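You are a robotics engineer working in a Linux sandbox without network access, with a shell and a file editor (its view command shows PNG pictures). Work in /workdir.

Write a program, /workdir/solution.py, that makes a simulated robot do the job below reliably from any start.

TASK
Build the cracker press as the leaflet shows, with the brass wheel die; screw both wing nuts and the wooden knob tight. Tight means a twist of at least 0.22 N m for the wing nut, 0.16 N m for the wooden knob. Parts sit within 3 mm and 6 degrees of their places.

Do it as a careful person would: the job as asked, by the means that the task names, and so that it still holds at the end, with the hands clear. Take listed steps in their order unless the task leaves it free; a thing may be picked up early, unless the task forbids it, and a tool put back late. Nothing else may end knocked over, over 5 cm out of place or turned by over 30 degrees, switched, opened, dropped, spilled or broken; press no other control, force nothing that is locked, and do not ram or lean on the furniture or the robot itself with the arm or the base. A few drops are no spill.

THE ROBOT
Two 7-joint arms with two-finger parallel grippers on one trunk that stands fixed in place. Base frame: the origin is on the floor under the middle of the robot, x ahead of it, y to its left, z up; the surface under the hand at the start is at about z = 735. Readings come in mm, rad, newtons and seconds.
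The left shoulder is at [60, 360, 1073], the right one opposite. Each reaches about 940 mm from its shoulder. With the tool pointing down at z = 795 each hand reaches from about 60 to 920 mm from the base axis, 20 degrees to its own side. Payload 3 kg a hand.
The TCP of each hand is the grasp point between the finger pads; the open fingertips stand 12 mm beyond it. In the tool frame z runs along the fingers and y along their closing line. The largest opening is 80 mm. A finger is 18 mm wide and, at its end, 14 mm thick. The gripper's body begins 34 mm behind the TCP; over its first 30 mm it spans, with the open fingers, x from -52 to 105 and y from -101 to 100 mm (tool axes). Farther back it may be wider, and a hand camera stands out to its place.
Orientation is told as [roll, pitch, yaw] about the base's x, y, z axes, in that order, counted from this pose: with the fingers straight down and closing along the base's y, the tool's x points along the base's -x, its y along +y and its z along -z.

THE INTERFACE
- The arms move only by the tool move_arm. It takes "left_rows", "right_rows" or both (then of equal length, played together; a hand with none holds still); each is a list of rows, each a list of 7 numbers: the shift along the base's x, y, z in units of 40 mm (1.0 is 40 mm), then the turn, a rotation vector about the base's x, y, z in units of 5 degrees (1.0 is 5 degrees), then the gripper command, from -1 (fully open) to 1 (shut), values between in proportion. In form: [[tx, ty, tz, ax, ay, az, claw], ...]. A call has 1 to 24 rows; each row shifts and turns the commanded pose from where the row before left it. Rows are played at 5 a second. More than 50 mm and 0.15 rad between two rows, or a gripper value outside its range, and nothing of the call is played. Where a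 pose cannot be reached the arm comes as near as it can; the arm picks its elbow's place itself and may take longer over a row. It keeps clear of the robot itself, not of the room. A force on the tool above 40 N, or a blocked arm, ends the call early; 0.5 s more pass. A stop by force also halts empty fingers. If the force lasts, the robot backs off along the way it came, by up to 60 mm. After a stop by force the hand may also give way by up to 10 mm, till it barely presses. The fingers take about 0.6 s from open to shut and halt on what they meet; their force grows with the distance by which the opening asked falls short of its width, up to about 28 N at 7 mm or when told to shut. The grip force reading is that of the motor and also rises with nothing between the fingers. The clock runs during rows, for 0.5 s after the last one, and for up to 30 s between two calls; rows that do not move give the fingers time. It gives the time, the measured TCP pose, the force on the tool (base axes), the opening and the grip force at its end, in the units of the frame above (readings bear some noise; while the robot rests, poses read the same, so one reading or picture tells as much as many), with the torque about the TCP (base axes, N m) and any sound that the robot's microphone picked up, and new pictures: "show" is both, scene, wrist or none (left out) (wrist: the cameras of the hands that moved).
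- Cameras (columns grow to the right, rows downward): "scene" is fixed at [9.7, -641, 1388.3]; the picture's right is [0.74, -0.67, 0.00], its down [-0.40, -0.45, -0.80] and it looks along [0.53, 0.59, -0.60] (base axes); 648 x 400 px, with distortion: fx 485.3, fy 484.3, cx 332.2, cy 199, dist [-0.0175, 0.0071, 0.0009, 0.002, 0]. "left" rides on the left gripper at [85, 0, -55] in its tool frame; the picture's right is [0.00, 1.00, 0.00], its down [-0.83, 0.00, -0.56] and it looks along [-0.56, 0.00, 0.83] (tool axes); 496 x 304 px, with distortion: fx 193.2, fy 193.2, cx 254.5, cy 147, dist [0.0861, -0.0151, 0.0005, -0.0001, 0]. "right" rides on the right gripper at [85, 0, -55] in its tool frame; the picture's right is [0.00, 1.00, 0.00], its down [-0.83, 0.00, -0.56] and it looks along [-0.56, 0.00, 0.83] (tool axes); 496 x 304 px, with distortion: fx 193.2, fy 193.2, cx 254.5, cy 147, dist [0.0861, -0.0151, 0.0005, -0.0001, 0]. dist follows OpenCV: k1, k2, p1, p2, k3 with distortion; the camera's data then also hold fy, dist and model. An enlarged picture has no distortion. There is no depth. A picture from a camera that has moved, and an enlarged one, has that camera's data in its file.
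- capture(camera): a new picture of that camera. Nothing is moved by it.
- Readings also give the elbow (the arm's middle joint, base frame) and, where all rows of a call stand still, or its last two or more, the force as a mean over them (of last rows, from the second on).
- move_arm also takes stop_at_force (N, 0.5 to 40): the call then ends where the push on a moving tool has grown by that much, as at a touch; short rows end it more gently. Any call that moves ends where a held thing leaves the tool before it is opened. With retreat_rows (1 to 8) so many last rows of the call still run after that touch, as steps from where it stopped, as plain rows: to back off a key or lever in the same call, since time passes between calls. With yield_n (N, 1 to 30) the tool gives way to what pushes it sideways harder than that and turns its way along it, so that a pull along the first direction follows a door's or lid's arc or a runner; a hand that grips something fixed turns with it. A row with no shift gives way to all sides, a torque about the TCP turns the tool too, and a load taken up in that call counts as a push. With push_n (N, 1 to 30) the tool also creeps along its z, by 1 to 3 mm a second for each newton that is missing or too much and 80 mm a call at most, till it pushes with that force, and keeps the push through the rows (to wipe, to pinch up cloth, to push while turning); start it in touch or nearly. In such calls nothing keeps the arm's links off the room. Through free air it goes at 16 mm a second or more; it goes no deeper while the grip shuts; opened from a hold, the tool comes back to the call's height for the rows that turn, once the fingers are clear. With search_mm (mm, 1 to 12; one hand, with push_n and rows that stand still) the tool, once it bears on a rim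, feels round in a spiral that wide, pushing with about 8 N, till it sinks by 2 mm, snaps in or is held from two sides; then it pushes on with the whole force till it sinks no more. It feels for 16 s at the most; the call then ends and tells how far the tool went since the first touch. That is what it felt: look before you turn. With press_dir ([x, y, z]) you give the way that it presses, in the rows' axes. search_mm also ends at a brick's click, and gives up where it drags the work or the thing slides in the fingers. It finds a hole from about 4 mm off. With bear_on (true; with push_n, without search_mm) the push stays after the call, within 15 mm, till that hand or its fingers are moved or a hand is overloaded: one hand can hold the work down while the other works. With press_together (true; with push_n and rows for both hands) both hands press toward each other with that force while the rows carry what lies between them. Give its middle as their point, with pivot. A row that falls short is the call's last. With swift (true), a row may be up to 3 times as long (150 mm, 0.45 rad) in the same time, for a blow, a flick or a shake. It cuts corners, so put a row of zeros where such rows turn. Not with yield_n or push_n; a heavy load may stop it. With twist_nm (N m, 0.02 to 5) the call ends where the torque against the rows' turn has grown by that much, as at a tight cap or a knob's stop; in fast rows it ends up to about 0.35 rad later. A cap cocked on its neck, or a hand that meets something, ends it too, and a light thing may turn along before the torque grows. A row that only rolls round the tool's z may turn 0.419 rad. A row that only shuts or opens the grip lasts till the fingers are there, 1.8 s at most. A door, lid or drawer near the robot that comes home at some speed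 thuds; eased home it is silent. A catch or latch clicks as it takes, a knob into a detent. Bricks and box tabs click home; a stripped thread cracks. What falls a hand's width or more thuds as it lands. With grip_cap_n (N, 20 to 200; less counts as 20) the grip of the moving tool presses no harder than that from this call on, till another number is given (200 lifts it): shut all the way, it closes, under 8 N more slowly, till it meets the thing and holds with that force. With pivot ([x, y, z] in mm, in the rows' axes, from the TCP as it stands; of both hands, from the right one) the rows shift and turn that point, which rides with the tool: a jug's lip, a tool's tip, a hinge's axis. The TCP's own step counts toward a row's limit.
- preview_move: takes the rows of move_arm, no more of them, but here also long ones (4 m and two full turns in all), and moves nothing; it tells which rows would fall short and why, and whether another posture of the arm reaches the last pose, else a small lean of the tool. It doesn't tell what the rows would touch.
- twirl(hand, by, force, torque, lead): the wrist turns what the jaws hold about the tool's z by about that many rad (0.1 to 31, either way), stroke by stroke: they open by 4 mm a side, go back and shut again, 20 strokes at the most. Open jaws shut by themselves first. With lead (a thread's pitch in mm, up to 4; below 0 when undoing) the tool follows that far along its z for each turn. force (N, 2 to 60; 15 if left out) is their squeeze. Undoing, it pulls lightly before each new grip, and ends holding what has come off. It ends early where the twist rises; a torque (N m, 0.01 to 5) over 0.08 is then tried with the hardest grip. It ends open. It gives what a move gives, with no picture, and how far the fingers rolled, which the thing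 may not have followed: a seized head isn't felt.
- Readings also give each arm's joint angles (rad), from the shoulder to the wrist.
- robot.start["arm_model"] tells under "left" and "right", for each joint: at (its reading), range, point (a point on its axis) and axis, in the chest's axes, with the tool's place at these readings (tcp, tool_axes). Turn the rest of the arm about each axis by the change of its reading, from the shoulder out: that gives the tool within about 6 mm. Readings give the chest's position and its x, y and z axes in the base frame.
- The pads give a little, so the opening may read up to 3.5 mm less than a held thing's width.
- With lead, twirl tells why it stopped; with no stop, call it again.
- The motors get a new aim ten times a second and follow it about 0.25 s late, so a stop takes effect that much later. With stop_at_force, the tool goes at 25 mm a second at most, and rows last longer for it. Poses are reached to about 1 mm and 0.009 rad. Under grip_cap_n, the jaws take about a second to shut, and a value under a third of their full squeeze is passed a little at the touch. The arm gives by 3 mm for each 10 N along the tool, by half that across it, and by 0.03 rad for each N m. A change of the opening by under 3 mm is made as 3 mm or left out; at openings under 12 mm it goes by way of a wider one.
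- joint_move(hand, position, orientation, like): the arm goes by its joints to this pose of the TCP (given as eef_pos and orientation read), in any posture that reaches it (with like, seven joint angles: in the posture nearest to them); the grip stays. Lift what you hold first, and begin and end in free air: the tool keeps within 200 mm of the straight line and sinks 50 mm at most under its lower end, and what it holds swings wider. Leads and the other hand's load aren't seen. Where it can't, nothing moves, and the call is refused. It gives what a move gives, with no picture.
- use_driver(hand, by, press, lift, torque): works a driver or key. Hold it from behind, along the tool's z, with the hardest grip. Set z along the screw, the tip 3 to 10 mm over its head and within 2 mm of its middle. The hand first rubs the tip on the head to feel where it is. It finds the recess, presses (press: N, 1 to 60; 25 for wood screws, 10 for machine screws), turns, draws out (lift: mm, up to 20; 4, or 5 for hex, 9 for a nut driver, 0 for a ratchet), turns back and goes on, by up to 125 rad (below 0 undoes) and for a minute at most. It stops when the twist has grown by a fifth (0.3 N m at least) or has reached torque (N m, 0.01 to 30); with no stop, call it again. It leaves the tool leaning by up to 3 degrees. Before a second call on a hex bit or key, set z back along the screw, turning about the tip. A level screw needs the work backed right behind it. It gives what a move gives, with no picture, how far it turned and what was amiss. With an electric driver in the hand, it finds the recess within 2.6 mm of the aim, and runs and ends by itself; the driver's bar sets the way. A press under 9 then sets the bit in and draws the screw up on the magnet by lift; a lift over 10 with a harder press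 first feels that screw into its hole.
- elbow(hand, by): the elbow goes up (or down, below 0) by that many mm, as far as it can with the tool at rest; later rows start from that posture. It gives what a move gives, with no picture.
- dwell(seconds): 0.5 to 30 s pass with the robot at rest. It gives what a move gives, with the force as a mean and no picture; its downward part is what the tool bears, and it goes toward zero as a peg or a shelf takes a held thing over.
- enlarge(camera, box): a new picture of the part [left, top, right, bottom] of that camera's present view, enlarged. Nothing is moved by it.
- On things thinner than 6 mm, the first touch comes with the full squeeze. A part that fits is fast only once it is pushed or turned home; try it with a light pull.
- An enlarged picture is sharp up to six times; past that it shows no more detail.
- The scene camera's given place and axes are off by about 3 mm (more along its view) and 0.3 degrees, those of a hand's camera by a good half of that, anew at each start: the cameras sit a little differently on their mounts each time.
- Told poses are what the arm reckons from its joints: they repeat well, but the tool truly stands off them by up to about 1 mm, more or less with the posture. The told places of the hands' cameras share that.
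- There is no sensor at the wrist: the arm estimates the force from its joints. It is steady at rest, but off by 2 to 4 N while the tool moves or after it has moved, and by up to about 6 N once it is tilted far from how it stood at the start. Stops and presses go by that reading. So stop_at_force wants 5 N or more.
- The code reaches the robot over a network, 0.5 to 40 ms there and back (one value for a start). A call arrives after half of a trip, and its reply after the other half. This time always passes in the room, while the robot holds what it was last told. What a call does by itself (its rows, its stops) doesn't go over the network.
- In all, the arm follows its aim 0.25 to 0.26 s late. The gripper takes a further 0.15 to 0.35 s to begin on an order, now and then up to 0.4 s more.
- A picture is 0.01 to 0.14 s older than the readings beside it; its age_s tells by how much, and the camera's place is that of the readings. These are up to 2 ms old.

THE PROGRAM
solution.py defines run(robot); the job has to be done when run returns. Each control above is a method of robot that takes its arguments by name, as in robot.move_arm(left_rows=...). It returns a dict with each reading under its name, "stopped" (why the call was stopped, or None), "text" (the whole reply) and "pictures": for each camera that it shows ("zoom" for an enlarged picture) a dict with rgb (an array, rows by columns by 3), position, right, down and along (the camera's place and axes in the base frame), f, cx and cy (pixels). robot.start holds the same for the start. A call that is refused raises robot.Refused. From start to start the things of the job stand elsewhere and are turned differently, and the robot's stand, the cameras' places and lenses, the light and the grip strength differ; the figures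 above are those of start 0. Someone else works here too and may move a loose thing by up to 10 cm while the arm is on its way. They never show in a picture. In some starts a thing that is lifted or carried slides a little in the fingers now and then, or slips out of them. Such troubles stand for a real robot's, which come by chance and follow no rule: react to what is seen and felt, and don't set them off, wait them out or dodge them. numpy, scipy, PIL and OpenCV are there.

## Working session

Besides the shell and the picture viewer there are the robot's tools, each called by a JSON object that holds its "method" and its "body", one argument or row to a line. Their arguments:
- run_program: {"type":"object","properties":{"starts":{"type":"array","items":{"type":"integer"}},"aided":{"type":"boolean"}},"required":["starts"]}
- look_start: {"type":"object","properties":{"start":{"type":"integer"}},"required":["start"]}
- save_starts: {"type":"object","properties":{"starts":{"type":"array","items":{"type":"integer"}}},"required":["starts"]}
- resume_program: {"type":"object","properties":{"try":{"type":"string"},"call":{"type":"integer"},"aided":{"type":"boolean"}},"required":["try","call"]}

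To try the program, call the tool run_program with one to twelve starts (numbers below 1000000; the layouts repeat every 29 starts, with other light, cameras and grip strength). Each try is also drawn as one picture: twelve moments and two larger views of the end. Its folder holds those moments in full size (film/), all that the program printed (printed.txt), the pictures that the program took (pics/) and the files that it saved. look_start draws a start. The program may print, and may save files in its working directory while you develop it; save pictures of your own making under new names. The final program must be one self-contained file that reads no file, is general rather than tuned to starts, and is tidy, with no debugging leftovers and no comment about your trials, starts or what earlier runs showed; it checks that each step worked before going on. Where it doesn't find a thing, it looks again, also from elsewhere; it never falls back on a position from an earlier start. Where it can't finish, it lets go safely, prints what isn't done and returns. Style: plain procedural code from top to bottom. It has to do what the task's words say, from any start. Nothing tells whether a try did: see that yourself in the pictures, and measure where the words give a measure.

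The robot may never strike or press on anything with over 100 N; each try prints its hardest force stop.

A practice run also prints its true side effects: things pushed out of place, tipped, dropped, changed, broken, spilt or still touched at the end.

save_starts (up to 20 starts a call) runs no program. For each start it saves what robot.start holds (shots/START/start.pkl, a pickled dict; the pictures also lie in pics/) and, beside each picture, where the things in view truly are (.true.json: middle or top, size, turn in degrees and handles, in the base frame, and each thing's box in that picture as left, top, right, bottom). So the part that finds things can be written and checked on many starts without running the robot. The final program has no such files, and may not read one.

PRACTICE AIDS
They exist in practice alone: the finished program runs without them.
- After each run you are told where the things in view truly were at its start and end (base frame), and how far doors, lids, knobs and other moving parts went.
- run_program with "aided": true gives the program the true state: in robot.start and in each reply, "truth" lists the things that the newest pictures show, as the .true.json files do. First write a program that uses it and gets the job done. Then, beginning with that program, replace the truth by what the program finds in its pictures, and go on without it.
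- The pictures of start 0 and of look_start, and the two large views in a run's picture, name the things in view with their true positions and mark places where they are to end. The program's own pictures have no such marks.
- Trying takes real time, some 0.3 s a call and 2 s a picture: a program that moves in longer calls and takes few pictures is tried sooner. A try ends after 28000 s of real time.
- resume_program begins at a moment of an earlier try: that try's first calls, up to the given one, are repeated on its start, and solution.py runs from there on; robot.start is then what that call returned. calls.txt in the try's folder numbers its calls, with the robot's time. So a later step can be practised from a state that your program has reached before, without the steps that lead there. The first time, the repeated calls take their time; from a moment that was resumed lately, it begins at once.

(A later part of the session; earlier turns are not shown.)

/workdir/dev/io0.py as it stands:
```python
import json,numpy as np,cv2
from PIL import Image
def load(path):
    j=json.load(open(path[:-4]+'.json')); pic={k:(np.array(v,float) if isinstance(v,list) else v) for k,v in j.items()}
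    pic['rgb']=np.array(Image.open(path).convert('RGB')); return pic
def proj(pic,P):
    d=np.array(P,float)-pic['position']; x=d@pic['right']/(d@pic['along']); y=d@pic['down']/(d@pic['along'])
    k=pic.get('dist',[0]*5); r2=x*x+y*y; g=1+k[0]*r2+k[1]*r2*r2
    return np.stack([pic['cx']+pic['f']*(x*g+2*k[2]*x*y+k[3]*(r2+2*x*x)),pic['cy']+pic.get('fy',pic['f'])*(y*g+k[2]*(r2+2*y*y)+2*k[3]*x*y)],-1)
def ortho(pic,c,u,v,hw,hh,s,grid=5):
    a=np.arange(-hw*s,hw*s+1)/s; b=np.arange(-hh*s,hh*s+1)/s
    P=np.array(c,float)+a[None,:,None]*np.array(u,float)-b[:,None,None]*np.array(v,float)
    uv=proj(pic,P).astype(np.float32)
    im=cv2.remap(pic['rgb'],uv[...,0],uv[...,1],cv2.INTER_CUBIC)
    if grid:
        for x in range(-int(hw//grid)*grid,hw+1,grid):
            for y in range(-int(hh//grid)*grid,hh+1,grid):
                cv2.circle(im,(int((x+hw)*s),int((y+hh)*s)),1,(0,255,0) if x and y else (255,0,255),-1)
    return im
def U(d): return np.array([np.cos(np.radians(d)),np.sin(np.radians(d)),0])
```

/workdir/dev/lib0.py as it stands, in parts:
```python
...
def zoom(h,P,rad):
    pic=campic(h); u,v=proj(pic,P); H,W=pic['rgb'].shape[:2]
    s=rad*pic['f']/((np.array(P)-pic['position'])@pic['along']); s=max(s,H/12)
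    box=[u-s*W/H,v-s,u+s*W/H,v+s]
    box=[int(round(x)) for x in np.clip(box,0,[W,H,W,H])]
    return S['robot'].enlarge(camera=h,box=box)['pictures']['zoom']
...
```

```bash
cd /workdir/dev
cat > t.py <<'EOF'
from io0 import *
import pickle,glob
seen=set()
for d in sorted(glob.glob('../runs/010_*')+glob.glob('../runs/009_*')):
    log,tr=pickle.load(open(d+'/log.pkl','rb'))
    for e in log:
        for t in e['truth'] or []:
            if 'leaflet' in t['name'] and d not in seen: seen.add(d); print(d[-7:],t['centre'],t['size'],t['yaw'],t['tilt'],t['foot_top_z'])
print({t['name'] for e in log for t in e['truth'] or []})
f=sorted(glob.glob('../runs/011_start0/pics/*zoom.png'))
def side(f,c,hw,hh,s,g):
    p=load(f); v=np.array(c)-p['position']; v[2]=0; v/=np.linalg.norm(v); print(np.round(p['position']))
    return ortho(p,c,[v[1],-v[0],0],[0,0,1],hw,hh,s,grid=g)
a=side(f[0],[585,-447,761],30,40,10,5)
b=side(f[1],[622,-368,811],25,80,5,5)
c=side(f[2],[622,-368,871],10,20,20,2)
Image.fromarray(np.hstack([a,b,c])).save('m.png')
log,tr=pickle.load(open('../runs/010_start3/log.pkl','rb'))
e=[e for e in log if e['tag']=='wide1' and e['hand']=='left'][0]
t=[t for q in log for t in q['truth'] if 'parts tray' in t['name']]
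print(t[:1])
log,tr=pickle.load(open('../runs/009_start5/log.pkl','rb'))
e=[e for e in log if e['tag']=='wide3' and e['hand']=='left'][0]
a=ortho(e['pic'],[605,340,749],U(-90),U(0),140,150,3,grid=10)
Image.fromarray(a).save('m2.png')
EOF
python3 t.py
```

```text
_start5 [900.0, -7.0, 868.0] [420.0, 193.0, 265.0] -101.0 0 [735.0, 1000.0]
_start0 [868.0, -142.0, 868.0] [420.0, 193.0, 265.0] -101.0 0 [735.0, 1000.0]
_start1 [869.0, -127.0, 868.0] [420.0, 193.0, 265.0] -93.0 0 [735.0, 1000.0]
start10 [891.0, -74.0, 868.0] [420.0, 193.0, 265.0] -87.0 0 [735.0, 1000.0]
start16 [817.0, -53.0, 868.0] [420.0, 193.0, 265.0] -95.0 0 [735.0, 1000.0]
start17 [842.0, 15.0, 868.0] [420.0, 193.0, 265.0] -92.0 0 [735.0, 1000.0]
_start9 [845.0, 31.0, 868.0] [420.0, 193.0, 265.0] -93.0 0 [735.0, 1000.0]
{'long white spacer', 'press base', 'red top plate', 'blue stop ring', 'die holder', 'press parts tray', 'wing nut', 'wooden knob', 'steel ribbon die', 'cracker press leaflet', 'brass wheel die', 'press barrel', 'plunger', 'steel drip dish', 'short black spacer'}
[ 352. -400.  821.]
[ 380. -370.  896.]
[ 380. -370.  896.]
[{'name': 'press parts tray', 'centre': [656.0, 287.0, 747.0], 'size': [250.0, 280.0, 24.0], 'yaw': -89.0, 'tilt': 0, 'foot_top_z': [735.0, 759.0]}]
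```

View /workdir/dev/m.png

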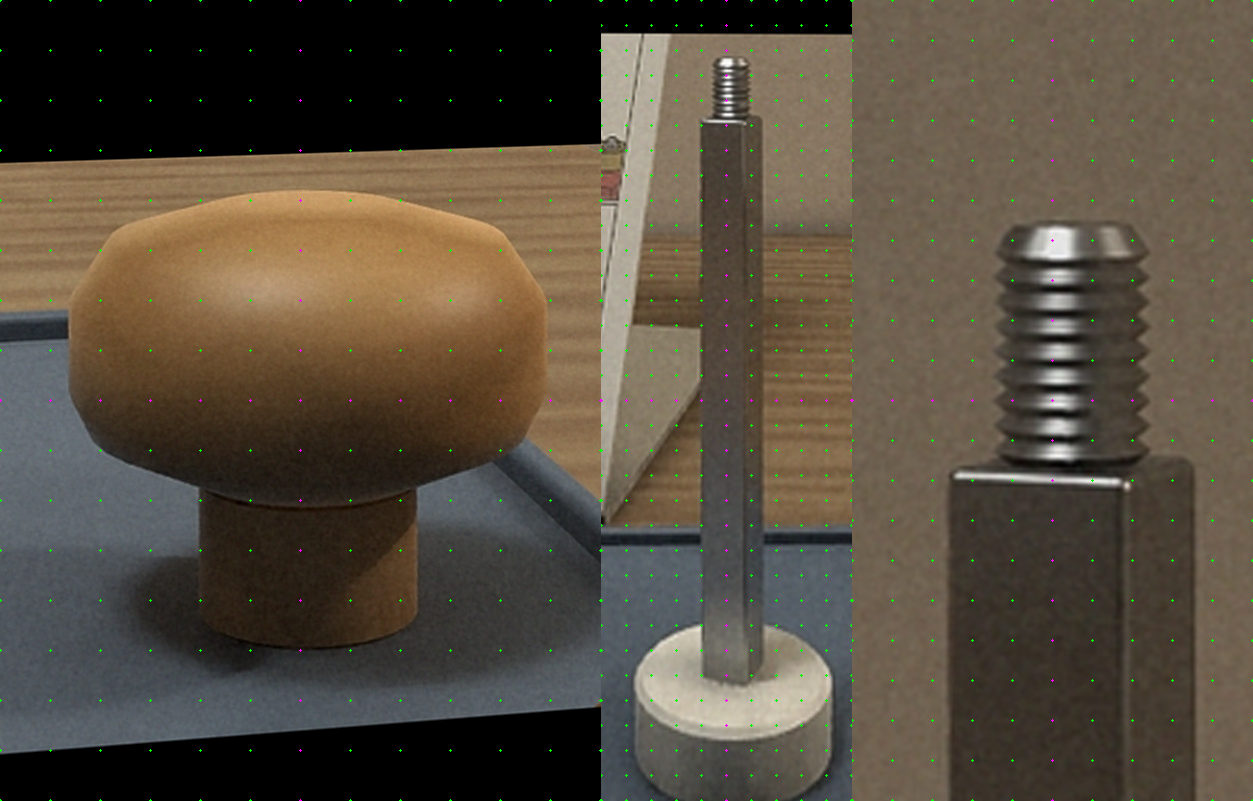

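View /workdir/dev/m2.png

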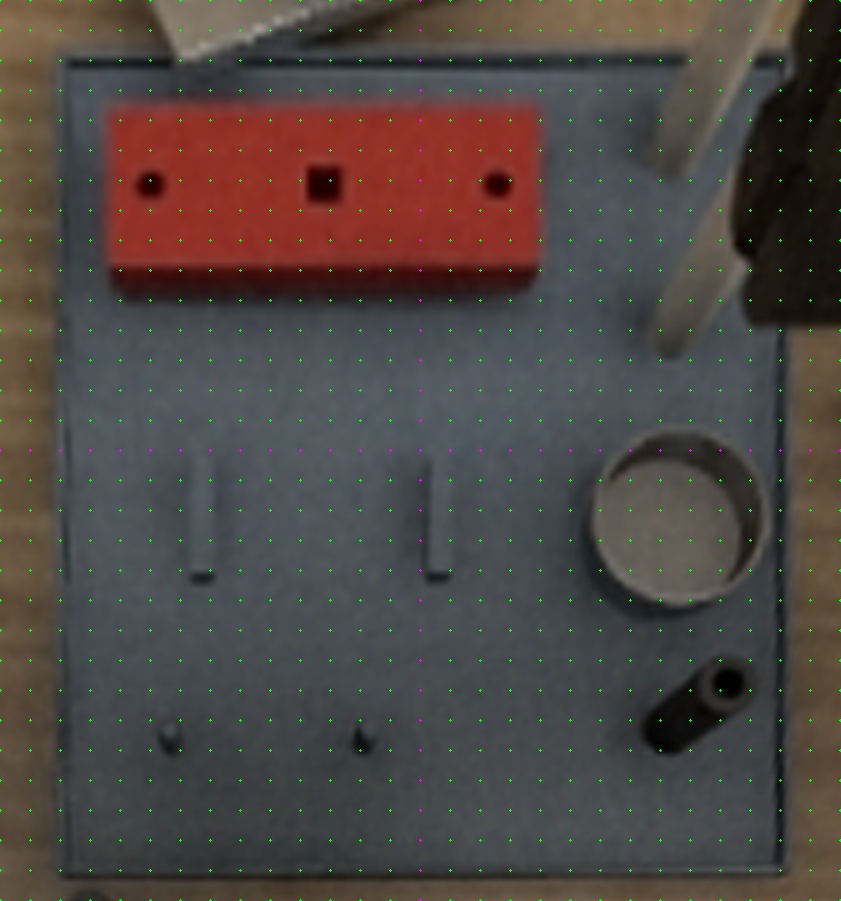

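```bash
cd /workdir/dev
cat > p1_shapes.py <<'EOF'
"""Builds the cracker press in the order of its leaflet. Lengths are in mm; poses are 4 x 4 matrices."""
import cv2
import numpy as np
from scipy.spatial.transform import Rotation

cv2.setNumThreads(1)

TABLE = 735.0
TRAY_FLOOR = 6.0
POST_X, POST_TOP, BASE_TOP = 56.0, 191.0, 15.0
HANDS = ('left', 'right')


# ---------------------------------------------------------------- poses

def shift(x=0.0, y=0.0, z=0.0):
    pose = np.eye(4)
    pose[:3, 3] = x, y, z
    return pose


def turn(axis, degrees):
    c, s = np.cos(np.radians(degrees)), np.sin(np.radians(degrees))
    i, j = {'x': (1, 2), 'y': (2, 0), 'z': (0, 1)}[axis]
    pose = np.eye(4)
    pose[i, i], pose[i, j], pose[j, i], pose[j, j] = c, -s, s, c
    return pose


def inverse(pose):
    back = np.eye(4)
    back[:3, :3] = pose[:3, :3].T
    back[:3, 3] = -pose[:3, :3].T @ pose[:3, 3]
    return back


def apply(pose, points):
    return np.asarray(points, float) @ pose[:3, :3].T + pose[:3, 3]


def unit(vectors):
    return vectors / np.maximum(np.linalg.norm(vectors, axis=-1, keepdims=True), 1e-9)


def wrap(degrees, period=360.0):
    return (degrees + period / 2) % period - period / 2


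def heading(pose):
    return np.degrees(np.arctan2(pose[1, 0], pose[0, 0]))


def tilt(pose):
    return np.degrees(np.arccos(np.clip(pose[2, 2], -1, 1)))


def apart(a, b):
    """The level distance between two poses."""
    return np.linalg.norm(a[:2, 3] - b[:2, 3])


DOWN = turn('y', 180)


# ---------------------------------------------------------------- shapes of the things

def block(x0, x1, y0, y1, z0, z1, frame=np.eye(4)):
    middle = shift((x0 + x1) / 2, (y0 + y1) / 2, (z0 + z1) / 2)
    return False, frame @ middle, np.abs([x1 - x0, y1 - y0, z1 - z0]) / 2


def cylinder(r, z0, z1, x=0.0, y=0.0, frame=np.eye(4)):
    return True, frame @ shift(x, y, (z0 + z1) / 2), np.array([r, r, (z1 - z0) / 2])


def line(a, b, spacing=2.0):
    """Points along an edge, each followed by the edge's direction."""
    a, b = np.array(a, float), np.array(b, float)
    n = max(2, int(np.linalg.norm(b - a) / spacing))
    points = a + (np.arange(n)[:, None] + 0.5) / n * (b - a)
    return np.hstack([points, np.tile(unit(b - a), (n, 1))])


def chain(corners, spacing=2.0):
    return np.vstack([line(a, b, spacing) for a, b in zip(corners, corners[1:])])


def rectangle(x, y, z, spacing=4.0):
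    return chain([(x, y, z), (-x, y, z), (-x, -y, z), (x, -y, z), (x, y, z)], spacing)


def circle(r, z, x=0.0, n=48):
    a = np.arange(n) * 2 * np.pi / n
    return np.column_stack([x + r * np.cos(a), r * np.sin(a), np.full(n, z), -np.sin(a), np.cos(a), np.zeros(n)])


def skin(solid, spacing):
    """Points all over the surface of a solid."""
    is_round, frame, half = solid
    x, y, z = (np.linspace(-h, h, 2 + int(2 * h / spacing)) for h in half)
    if is_round:
        rings = [(half[0], h) for h in z] + [(r, h) for r in x[(x > 0) & (x < half[0])] for h in z[[0, -1]]]
        points = np.vstack([circle(r, h, n=max(8, int(2 * np.pi * r / spacing)))[:, :3] for r, h in rings])
    else:
        points = np.stack(np.meshgrid(x, y, z), -1).reshape(-1, 3)
        points = points[(np.abs(points) > half - 1e-6).any(1)]
    return apply(frame, points)


def shape(solids, edges, tubes=(), colour=None, face=None, period=0, spacing=5.0):
    """A thing's model. Solids hide and obstruct; edges and the flanks of tubes (r, z0, z1, x) are matched in
    pictures; face holds points of the thing's colour; period is its symmetry about z (0: round)."""
    return dict(solids=solids, edges=np.vstack(edges), tubes=tubes, colour=colour, period=period,
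                face=None if face is None else np.vstack(face)[:, :3],
                skin=np.vstack([skin(s, spacing) for s in solids]))


def tube(r, bore, height, colour):
    return shape([cylinder(r, 0, height)], [circle(r, height), circle(bore, height, n=32), circle(r, 0)],
                 [(r, 0, height, 0)], colour, [circle((r + bore) / 2, height, n=16)])


def disc(colour):
    return shape([cylinder(24, 0, 10)], [circle(23.6, 10, n=64), circle(24, 0.4, n=32)], (), colour,
                 [circle(20, 10, n=16)])


def tray(fittings):
    rims = [block(-125, 125, 136 * s, 140 * s, 6, 12) for s in (-1, 1)]
    rims += [block(121 * s, 125 * s, -140, 140, 6, 12) for s in (-1, 1)]
    return shape(rims + fittings, [rectangle(125, 140, 12, 10), rectangle(125, 140, 0, 10)], (), 'slate',
                 [rectangle(110, 125, 6, 20)], 180)


def wing(side):
    outline = [(8.5, 2.8), (15.2, 6.2), (18.8, 14), (17, 21), (11, 21), (7.3, 12)]
    return np.vstack([chain([(side * x, y, z) for x, z in outline], 1.5) for y in (-2, 2)])


SIDES = (-1, 1)
SHEET = turn('y', 26.8)
SHAPES = {
    'base': shape([block(-85, 85, -55, 55, 0, BASE_TOP), cylinder(32.5, BASE_TOP, BASE_TOP + 4)]
                  + [cylinder(4, BASE_TOP, POST_TOP - 2, s * POST_X) for s in SIDES],
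                  [rectangle(84.5, 54.5, BASE_TOP - 0.5, 5), rectangle(84.5, 54.5, 0.5, 5)]
                  + [circle(3.8, POST_TOP - 2, s * POST_X, 20) for s in SIDES],
                  [(4, BASE_TOP, POST_TOP - 2, s * POST_X) for s in SIDES], 'red',
                  [rectangle(77, 47, BASE_TOP, 12), rectangle(40, 38, BASE_TOP, 12)], 180),
    'dish': shape([cylinder(28.5, 0, 18)], [circle(28.5, 18, n=64), circle(27, 18, n=32), circle(28.5, 0)],
                  [(28.5, 0, 18, 0)], 'steel', [circle(20, 18, n=12), circle(8, 18, n=4)]),
    'black spacer': tube(9, 4.5, 46, 'black'),
    'white spacer': tube(9, 4.5, 90, 'white'),
    'holder': shape([block(-70, 70, -28.5, 28.5, 0, 8), cylinder(29, 8, 25)],
                    [rectangle(70, 28.5, 8), circle(29, 25), circle(26, 25)]
                    + [circle(5, 8, s * POST_X, 20) for s in SIDES], [(29, 8, 25, 0)], 'steel',
                    [line((42 * s, -22, 8), (42 * s, 22, 8), 6) for s in SIDES], 180),
    'die': disc('brass'),
    'spare die': disc('steel'),
    'barrel': tube(24, 21, 80, 'steel'),
    'plunger': shape([cylinder(20, 0, 14), block(-4.75, 4.75, -4.75, 4.75, 14, 128), cylinder(3.8, 128, 140)],
                     [circle(19.7, 14), circle(20, 0, n=24), rectangle(4.75, 4.75, 128, 1.5), circle(3.6, 139, n=16)]
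                     + [line((4.75 * a, 4.75 * b, 14), (4.75 * a, 4.75 * b, 128), 6) for a in SIDES for b in SIDES],
                     [(3.7, 128, 139, 0)], 'white', [circle(14, 14, n=16)], 90),
    'top plate': shape([block(-70, 70, -26, 26, 0, 12)],
                       [rectangle(70, 26, 12), rectangle(70, 26, 0, 6), rectangle(5.5, 5.5, 12, 2)]
                       + [circle(5, 12, s * POST_X, 16) for s in SIDES], (), 'red',
                       [rectangle(64, 19, 12, 10)], 180),
    'nut': shape([cylinder(8.3, 0, 12)] + [block(8 * s, 17 * s, -2, 2, 7, 21) for s in SIDES],
                 [circle(8.3, 12, n=24), circle(8.3, 0, n=24), wing(-1), wing(1)], [(8.3, 0, 12, 0)], 'brass',
                 [line((10 * s, 0, 8), (15 * s, 0, 18), 3) for s in SIDES] + [circle(6.5, 9, n=6)], 180, 3),
    'ring': tube(15, 7.8, 14, 'blue'),
    'knob': shape([cylinder(11, 0, 18), cylinder(21, 19, 38)], [circle(11, 0, n=24)], [(11, 0, 16, 0)], 'beech',
                  [circle(16, 39, n=12), circle(6, 41, n=4)]),
    'left tray': tray([block(x - 4, x + 4, y - 20, y + 20, 6, 14) for x in (-75, 5) for y in (-20, 80)]
                      + [cylinder(3.5, 6, 24, x, -95) for x in (-85, -20)]),
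    'right tray': tray([]),
    'leaflet': shape([block(0, 1, -210, 210, 0, 297, SHEET)],
                     [chain(apply(SHEET, [(0, 210, 297), (0, 210, 0), (0, -210, 0), (0, -210, 297)]), 8)], (),
                     'white', [apply(SHEET, line((0, -200, 4), (0, 200, 4), 10)[:, :3])], 360, 12),
}
KNOB_HEAD = np.array([(21, 19), (24, 24), (24, 32), (20, 38), (10, 41)])


def fingers(opening):
    """The solids of both fingers in the tool's frame."""
    solids = []
    for s in SIDES:
        face = shift(y=s * opening / 2)
        solids += [block(-9, 9, 0, 14 * s, -5, 12.5, face), block(-10.5, 10.5, 10 * s, 24 * s, -34, -22, face),
                   block(-10, 10, -3.5, 3.5, -21, 0, face @ shift(0, 11.5 * s, -4) @ turn('x', 27 * s))]
    return solids


def finger_shape(opening):
    ridges = [((7.5, 1, 12), (7.5, 13, 12)), ((-9, 1, -5), (-9, 8, -5)), ((-9, 0, -5), (-9, 0, 1)),
              ((9, 14, -4), (9, 14, 8)), ((9, 9.5, -4), (9, 9.5, 8)), ((9, 14.5, -6), (10.5, 23, -20))]
    edges = [line(*[(x, s * (opening / 2 + y), z) for x, y, z in ends], 0.7) for ends in ridges for s in SIDES]
    return dict(solids=[], edges=np.vstack(edges), tubes=(), colour=None, face=None)


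def placed(solids, pose):
    return [(is_round, pose @ frame, half) for is_round, frame, half in solids]

EOF
cat > p2_vision.py <<'EOF'

# ---------------------------------------------------------------- pictures

def make_view(picture, camera, screen):
    """A picture without distortion, its gradients, its camera's pose and the solids that stand before the lens."""
    rgb = picture['rgb']
    lens = np.array([[picture['f'], 0, picture['cx']], [0, picture.get('fy', picture['f']), picture['cy']], [0, 0, 1]])
    if np.any(picture.get('dist', 0)):
        rgb = cv2.undistort(rgb, lens, np.array(picture['dist'], float))
    smooth = cv2.GaussianBlur(rgb.astype(np.float32), (0, 0), 0.9)
    level = np.log(smooth + 20)
    return dict(rgb=smooth, matrix=lens @ inverse(camera)[:3], eye=camera[:3, 3], f=lens[0, 0], screen=screen,
                dx=cv2.Sobel(level, -1, 1, 0) / 8, dy=cv2.Sobel(level, -1, 0, 1) / 8)


def project(view, points):
    """The pixels of points, and their depths."""
    q = points @ view['matrix'][:, :3].T + view['matrix'][:, 3]
    return q[..., :2] / np.maximum(q[..., 2:], 1e-3), q[..., 2]


def pick(image, pixels):
    pixels = pixels.astype(np.float32)
    return cv2.remap(image, pixels[..., 0], pixels[..., 1], cv2.INTER_LINEAR, borderMode=cv2.BORDER_REPLICATE)


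def ramp(x, low, high):
    return np.clip((x - low) / (high - low), 0, 1)


def likeness(rgb, colour, light):
    """How well pixels match a named colour, from 0 to 1; light is the brightness of the table."""
    r, g, b = (rgb[..., i] + 4 for i in range(3))
    warmth, level = (r - b) / np.maximum(r, b), (r + g + b) / (3 * light)
    if colour == 'red':
        return ramp((r - 2 * g + b) / r, 0.12, 0.28) * ramp(warmth, 0.2, 0.35)
    if colour == 'brass':
        return ramp((g - b) / g, 0.42, 0.58) * ramp(g / r, 0.45, 0.55)
    if colour == 'beech':
        return ramp(warmth, 0.35, 0.5) * ramp((g - b) / g, 0.7, 0.6) * ramp(g / r, 0.48, 0.58)
    if colour == 'blue':
        return ramp(-warmth, 0.38, 0.52)
    if colour == 'slate':
        return ramp(warmth, 0.12, 0.02) * ramp(level, 1.5, 1.2)
    if colour == 'black':
        return ramp(level, 0.6, 0.35)
    if colour == 'white':
        return ramp(level, 0.9, 1.3) * ramp(np.abs(warmth), 0.4, 0.28)
    return ramp(np.abs(warmth), 0.45, 0.33)


def hidden(points, eye, solids, slack):
    """Which points lie behind or in one of the solids, each grown by slack."""
    behind = np.zeros(len(points), bool)
    for is_round, frame, half in solids:
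        half = half + slack
        start = (points - frame[:3, 3]) @ frame[:3, :3]
        ray = (eye - points) @ frame[:3, :3] + 1e-9
        low, high = (-half - start) / ray, (half - start) / ray
        enter, leave = np.minimum(low, high), np.maximum(low, high)
        if is_round:
            a, b = (ray[:, :2] ** 2).sum(1), (ray[:, :2] * start[:, :2]).sum(1)
            root = np.sqrt(np.maximum(b * b - a * ((start[:, :2] ** 2).sum(1) - half[0] ** 2), 0))
            enter[:, :2], leave[:, :2] = ((-b - root) / a)[:, None], ((-b + root) / a)[:, None]
        behind |= np.maximum(enter.max(1), 0) < np.minimum(leave.min(1), 1)
    return behind


def in_sight(view, points, others):
    pixels, depth = project(view, points)
    rows, columns = view['rgb'].shape[:2]
    inside = (depth > 20) & (pixels > 3).all(1) & (pixels < (columns - 4, rows - 4)).all(1)
    return inside & ~hidden(points, view['eye'], view['screen'] + others, 1.0)


def outline(model, pose, view, others):
    """The edge points of a model that a view can see, with their directions, in the model's frame."""
    eye = apply(inverse(pose), view['eye'])
    edges = [model['edges']]
    for r, z0, z1, x in model['tubes']:
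        away = np.hypot(eye[0] - x, eye[1])
        if away > 1.5 * r:
            for a in np.arctan2(eye[1], eye[0] - x) + np.arccos(r / away) * np.array(SIDES):
                foot = (x + r * np.cos(a), r * np.sin(a))
                edges.append(line((*foot, z0), (*foot, z1), max(1.2, (z1 - z0) / 24)))
    edges = np.vstack(edges)
    edges = edges[~hidden(edges[:, :3], eye, model['solids'], -0.35)]
    if model is SHAPES['knob']:
        rims = np.array([circle(r, z, n=64) for r, z in KNOB_HEAD])
        sight = unit(rims[1, :, :3] - eye)
        outward = np.cross(sight, rims[1, :, 3:])
        outward *= np.sign((outward * (rims[1, :, :3] - (0, 0, 28))).sum(1, keepdims=True))
        outermost = ((rims[..., :3] - eye) * outward).sum(2).argmax(0)
        edges = np.vstack([edges, rims[outermost, np.arange(64)]])
    return edges[in_sight(view, apply(pose, edges[:, :3]), others)]


def nearest_edges(view, points, directions, reach):
    """For each point the picture's edge across it: its way in the picture, how far off it is (mm), its strength."""
    pixels, depth = project(view, points)
    along = unit(project(view, points + 0.1 * directions)[0] - pixels)
    across = along[:, ::-1] * (1, -1)
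    scale = view['f'] / depth
    span = np.maximum(reach * scale, 1.5)[:, None]
    steps = np.linspace(-1, 1, 2 * int(np.clip(span.max(), 4, 30)) + 1)
    probes = pixels[:, None] + (span * steps)[..., None] * across[:, None]
    dx, dy = (sum(pick(view[key], probes + k * along[:, None]) for k in (-1.5, 0, 1.5)) / 3 for key in ('dx', 'dy'))
    normal, lengthwise = (np.linalg.norm(dx * v[:, :1, None] + dy * v[:, 1:, None], axis=2) for v in (across, along))
    strength = np.maximum(normal - lengthwise, 0)
    inner = strength[:, 1:-1]
    peaks = (inner >= strength[:, :-2]) & (inner > strength[:, 2:])
    merit = peaks * inner / (inner + 0.06) * np.exp(-1.5 * steps[1:-1] ** 2)
    best, rows = merit.argmax(1) + 1, np.arange(len(points))
    before, top, after = (strength[rows, best + k] for k in (-1, 0, 1))
    between = np.clip((after - before) / (2 * np.maximum(2 * top - before - after, 1e-6)), -0.5, 0.5)
    offset = (steps[best] + between * (steps[1] - steps[0])) * span[:, 0] / scale
    slope = across @ view['matrix'][:2, :3] - (across * pixels).sum(1, keepdims=True) * view['matrix'][2, :3]
    return slope / view['f'], offset, ramp(top, 0.012, 0.06) * (merit.max(1) > 0), 1 / scale


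def fit(model, pose, views, freedom, reach, others=(), axes=None, pivot=None):
    """Moves a model until its edges lie on those of the views. Freedom is the expected error of the first pose: three
    shifts (mm) and three turns (degrees) in axes, about pivot. Gives the pose and a score from 0 to 1."""
    axes = np.eye(3) if axes is None else axes[:3, :3]
    pivot = pose[:3, 3] if pivot is None else np.array(pivot, float)
    spread = np.maximum(np.array(freedom, float), 1e-3) * np.repeat([1, np.pi / 180], 3)
    state, first, score = np.zeros(6), pose, 0.0
    for k, span in enumerate(np.r_[np.geomspace(reach, 0.8, 6), 0.8, 0.8]):
        if k % 3 == 0:
            edges = [outline(model, pose, view, list(others)) for view in views]
        if sum(map(len, edges)) < 12:
            return first, 0.0
        rows = []
        for view, seen in zip(views, edges):
            if len(seen):
                points = apply(pose, seen[:, :3])
                slope, offset, strength, grain = nearest_edges(view, points, seen[:, 3:] @ pose[:3, :3].T, span)
                lever = np.cross(points - pivot - axes @ state[:3], slope)
                rows.append(np.column_stack([slope @ axes, lever @ axes, offset, strength, grain]))
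        rows = np.vstack(rows)
        jacobian, (offset, strength, grain) = rows[:, :6], rows[:, 6:].T
        score = np.mean(strength * np.exp(-(offset / np.hypot(0.6, grain)) ** 2))
        noise, step = np.hypot(0.25 * span, 0.6 * grain), np.zeros(6)
        for _ in range(4):
            weight = strength / (1 + ((offset - jacobian @ step) / (1.5 * noise)) ** 2) / noise ** 2 * 30 / len(rows)
            step = np.linalg.solve(jacobian.T * weight @ jacobian + np.diag(spread ** -2),
                                   jacobian.T * weight @ offset - state / spread ** 2)
        state += step
        motion = shift(*pivot + axes @ state[:3])
        motion[:3, :3] = Rotation.from_rotvec(axes @ state[3:]).as_matrix()
        pose = motion @ shift(*-pivot) @ first
    return pose, score


def colour_match(model, pose, views, light, others=()):
    """The share of a model's face that has its colour in the views."""
    points, found = apply(pose, model['face']), []
    for view in views:
        seen = points[in_sight(view, points, list(others))]
        if len(seen):
            found.append(likeness(pick(view['rgb'], project(view, seen)[0][None])[0], model['colour'], light))
    return np.concatenate(found).mean() if found else 0.0

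EOF
cat > tv.py <<'EOF'
import pickle,glob,json,time,sys
from PIL import Image
exec(open('/workdir/dev/p1_shapes.py').read()); exec(open('/workdir/dev/p2_vision.py').read())
def tool(pos,ori):
    T=shift(*pos); T[:3,:3]=Rotation.from_euler('xyz',ori).as_matrix(); return T@DOWN
def campose(p):
    T=shift(*p['position']); T[:3,:3]=Rotation.from_matrix(np.array([p['right'],p['down'],p['along']]).T).as_matrix(); return T
NOM=shift(85,0,-55); NOM[:3,:3]=Rotation.from_matrix(np.array([[0,1,0],[-.8265,0,-.563],[-.563,0,.8265]]).T).as_matrix()
def draw(view,items,s=2,crop=None):
    im=cv2.resize(np.clip(view['rgb']*1.3,0,255).astype(np.uint8),None,fx=s,fy=s,interpolation=cv2.INTER_CUBIC)
    for model,pose,*o in items:
        e=outline(model,pose,view,o[0] if o else [])
        for u,v in project(view,apply(pose,e[:,:3]))[0]: cv2.circle(im,(int(round((u+.5)*s-.5)),int(round((v+.5)*s-.5))),1 if s>1 else 0,(0,255,0),-1)
    if crop: im=im[crop[1]*s:crop[3]*s,crop[0]*s:crop[2]*s]
    return im
def grid(ims,cols,out='/workdir/dev/m.png'):
    h=max(i.shape[0] for i in ims); w=max(i.shape[1] for i in ims); rows=(len(ims)+cols-1)//cols
    W=np.zeros((h*rows,w*cols,3),np.uint8)
    for k,i in enumerate(ims): W[(k//cols)*h:(k//cols)*h+i.shape[0],(k%cols)*w:(k%cols)*w+i.shape[1]]=i
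    Image.fromarray(W).save(out)
def logs(): 
    for d in sorted(glob.glob('/workdir/runs/010_*')+glob.glob('/workdir/runs/009_*')):
        log,tr=pickle.load(open(d+'/log.pkl','rb')); yield int(d.split('start')[1]),log,tr
EOF
cat > t.py <<'EOF'
from tv import *
ims=[];R={'left':[],'right':[]}
for s,log,tr in logs():
    for h in HANDS:
        out=[]
        for e in log:
            if e['hand']==h and e['tag']=='fingers':
                v=make_view(e['pic'],NOM,[]); m=finger_shape(e['w'])
                P,sc=fit(m,np.eye(4),[v],[3,3,3,0,0,0],4); out+=[np.round(P[:3,3],2),round(sc,2)]
                R[h].append(P[:3,3])
        if len(ims)<4: ims.append(draw(v,[(m,P)],4,(20,90,160,270)))
        if s in (0,1,3,4,6): print(s,h,*out)
for h in HANDS: print(h,np.mean(R[h],0),np.std(R[h],0))
grid(ims[:3],3)
EOF
python3 t.py
```

```text
0 left [-1.41  0.42  0.91] 0.78 [-1.37  0.49  0.6 ] 0.71
0 right [-1.11 -0.19  1.73] 0.6 [-0.73 -0.3   1.66] 0.69
1 left [ 0.2  -0.56 -1.53] 0.8 [ 0.25 -0.41 -1.75] 0.69
1 right [-0.71  0.21 -1.1 ] 0.74 [-0.57  0.1  -1.3 ] 0.67
3 left [-0.01  1.28 -2.14] 0.65 [-0.05  1.26 -3.34] 0.7
3 right [-1.41  0.33  2.2 ] 0.7 [-1.11  0.17  2.17] 0.7
4 left [ 0.4   0.24 -0.21] 0.74 [ 0.39  0.24 -0.21] 0.72
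4 right [-0.03  1.32 -0.41] 0.7 [ 0.08  1.2  -0.56] 0.68
6 left [-2.04 -0.53 -0.03] 0.7 [-1.84 -0.37  1.24] 0.62
6 right [-1.66  1.24  0.93] 0.62 [-1.58  1.14  0.94] 0.63
left [ 0.27504723  0.16017438 -0.39307665] [1.45966119 0.68966444 1.33196195]
right [-0.16451474  0.28028106 -0.54470508] [1.04062889 0.59325705 1.36165597]
```

View /workdir/dev/m.png

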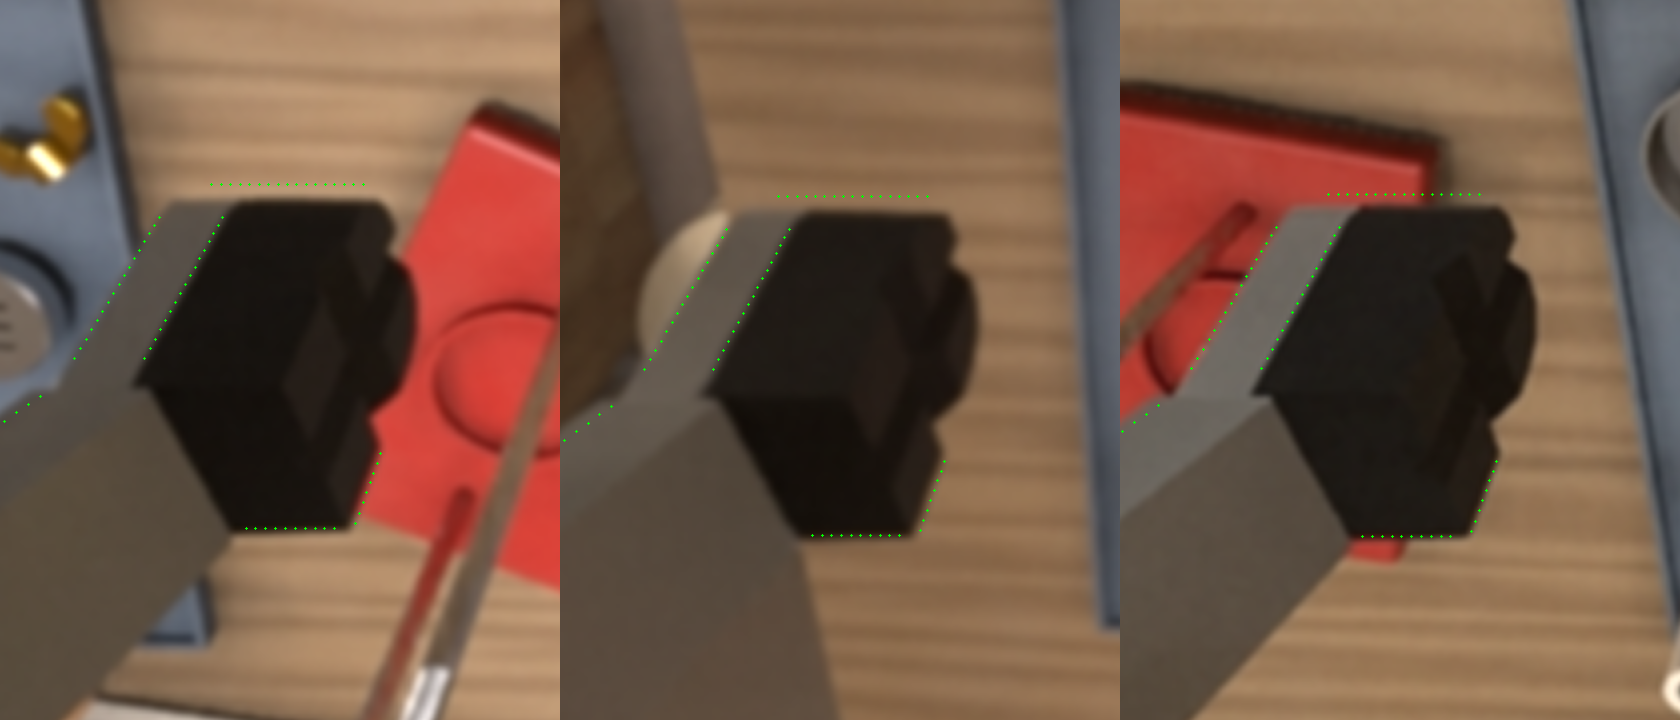

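```bash
cd /workdir; ls dev; wc dev/*.py
```

```text
e1.py
e2.py
e3.py
e4.py
e5.py
e6.py
e7.py
io0.py
lib0.py
list.py
list.txt
m.png
m2.png
mont.py
mont0.png
mont12.png
mont18.png
mont6.png
p1_shapes.py
p2_vision.py
t.py
tv.py
   25    32  1022 dev/e1.py
   26    29   900 dev/e2.py
   22    55  1201 dev/e3.py
   26   110  1517 dev/e4.py
   16    46  1074 dev/e5.py
   14    39   922 dev/e6.py
   12    13   404 dev/e7.py
   20    63  1200 dev/io0.py
   45   127  2453 dev/lib0.py
   14    42   512 dev/list.py
   12    37   520 dev/mont.py
  203  1263  8734 dev/p1_shapes.py
  163  1184  8528 dev/p2_vision.py
   14    41   573 dev/t.py
   23    77  1492 dev/tv.py
  635  3158 31052 total
```

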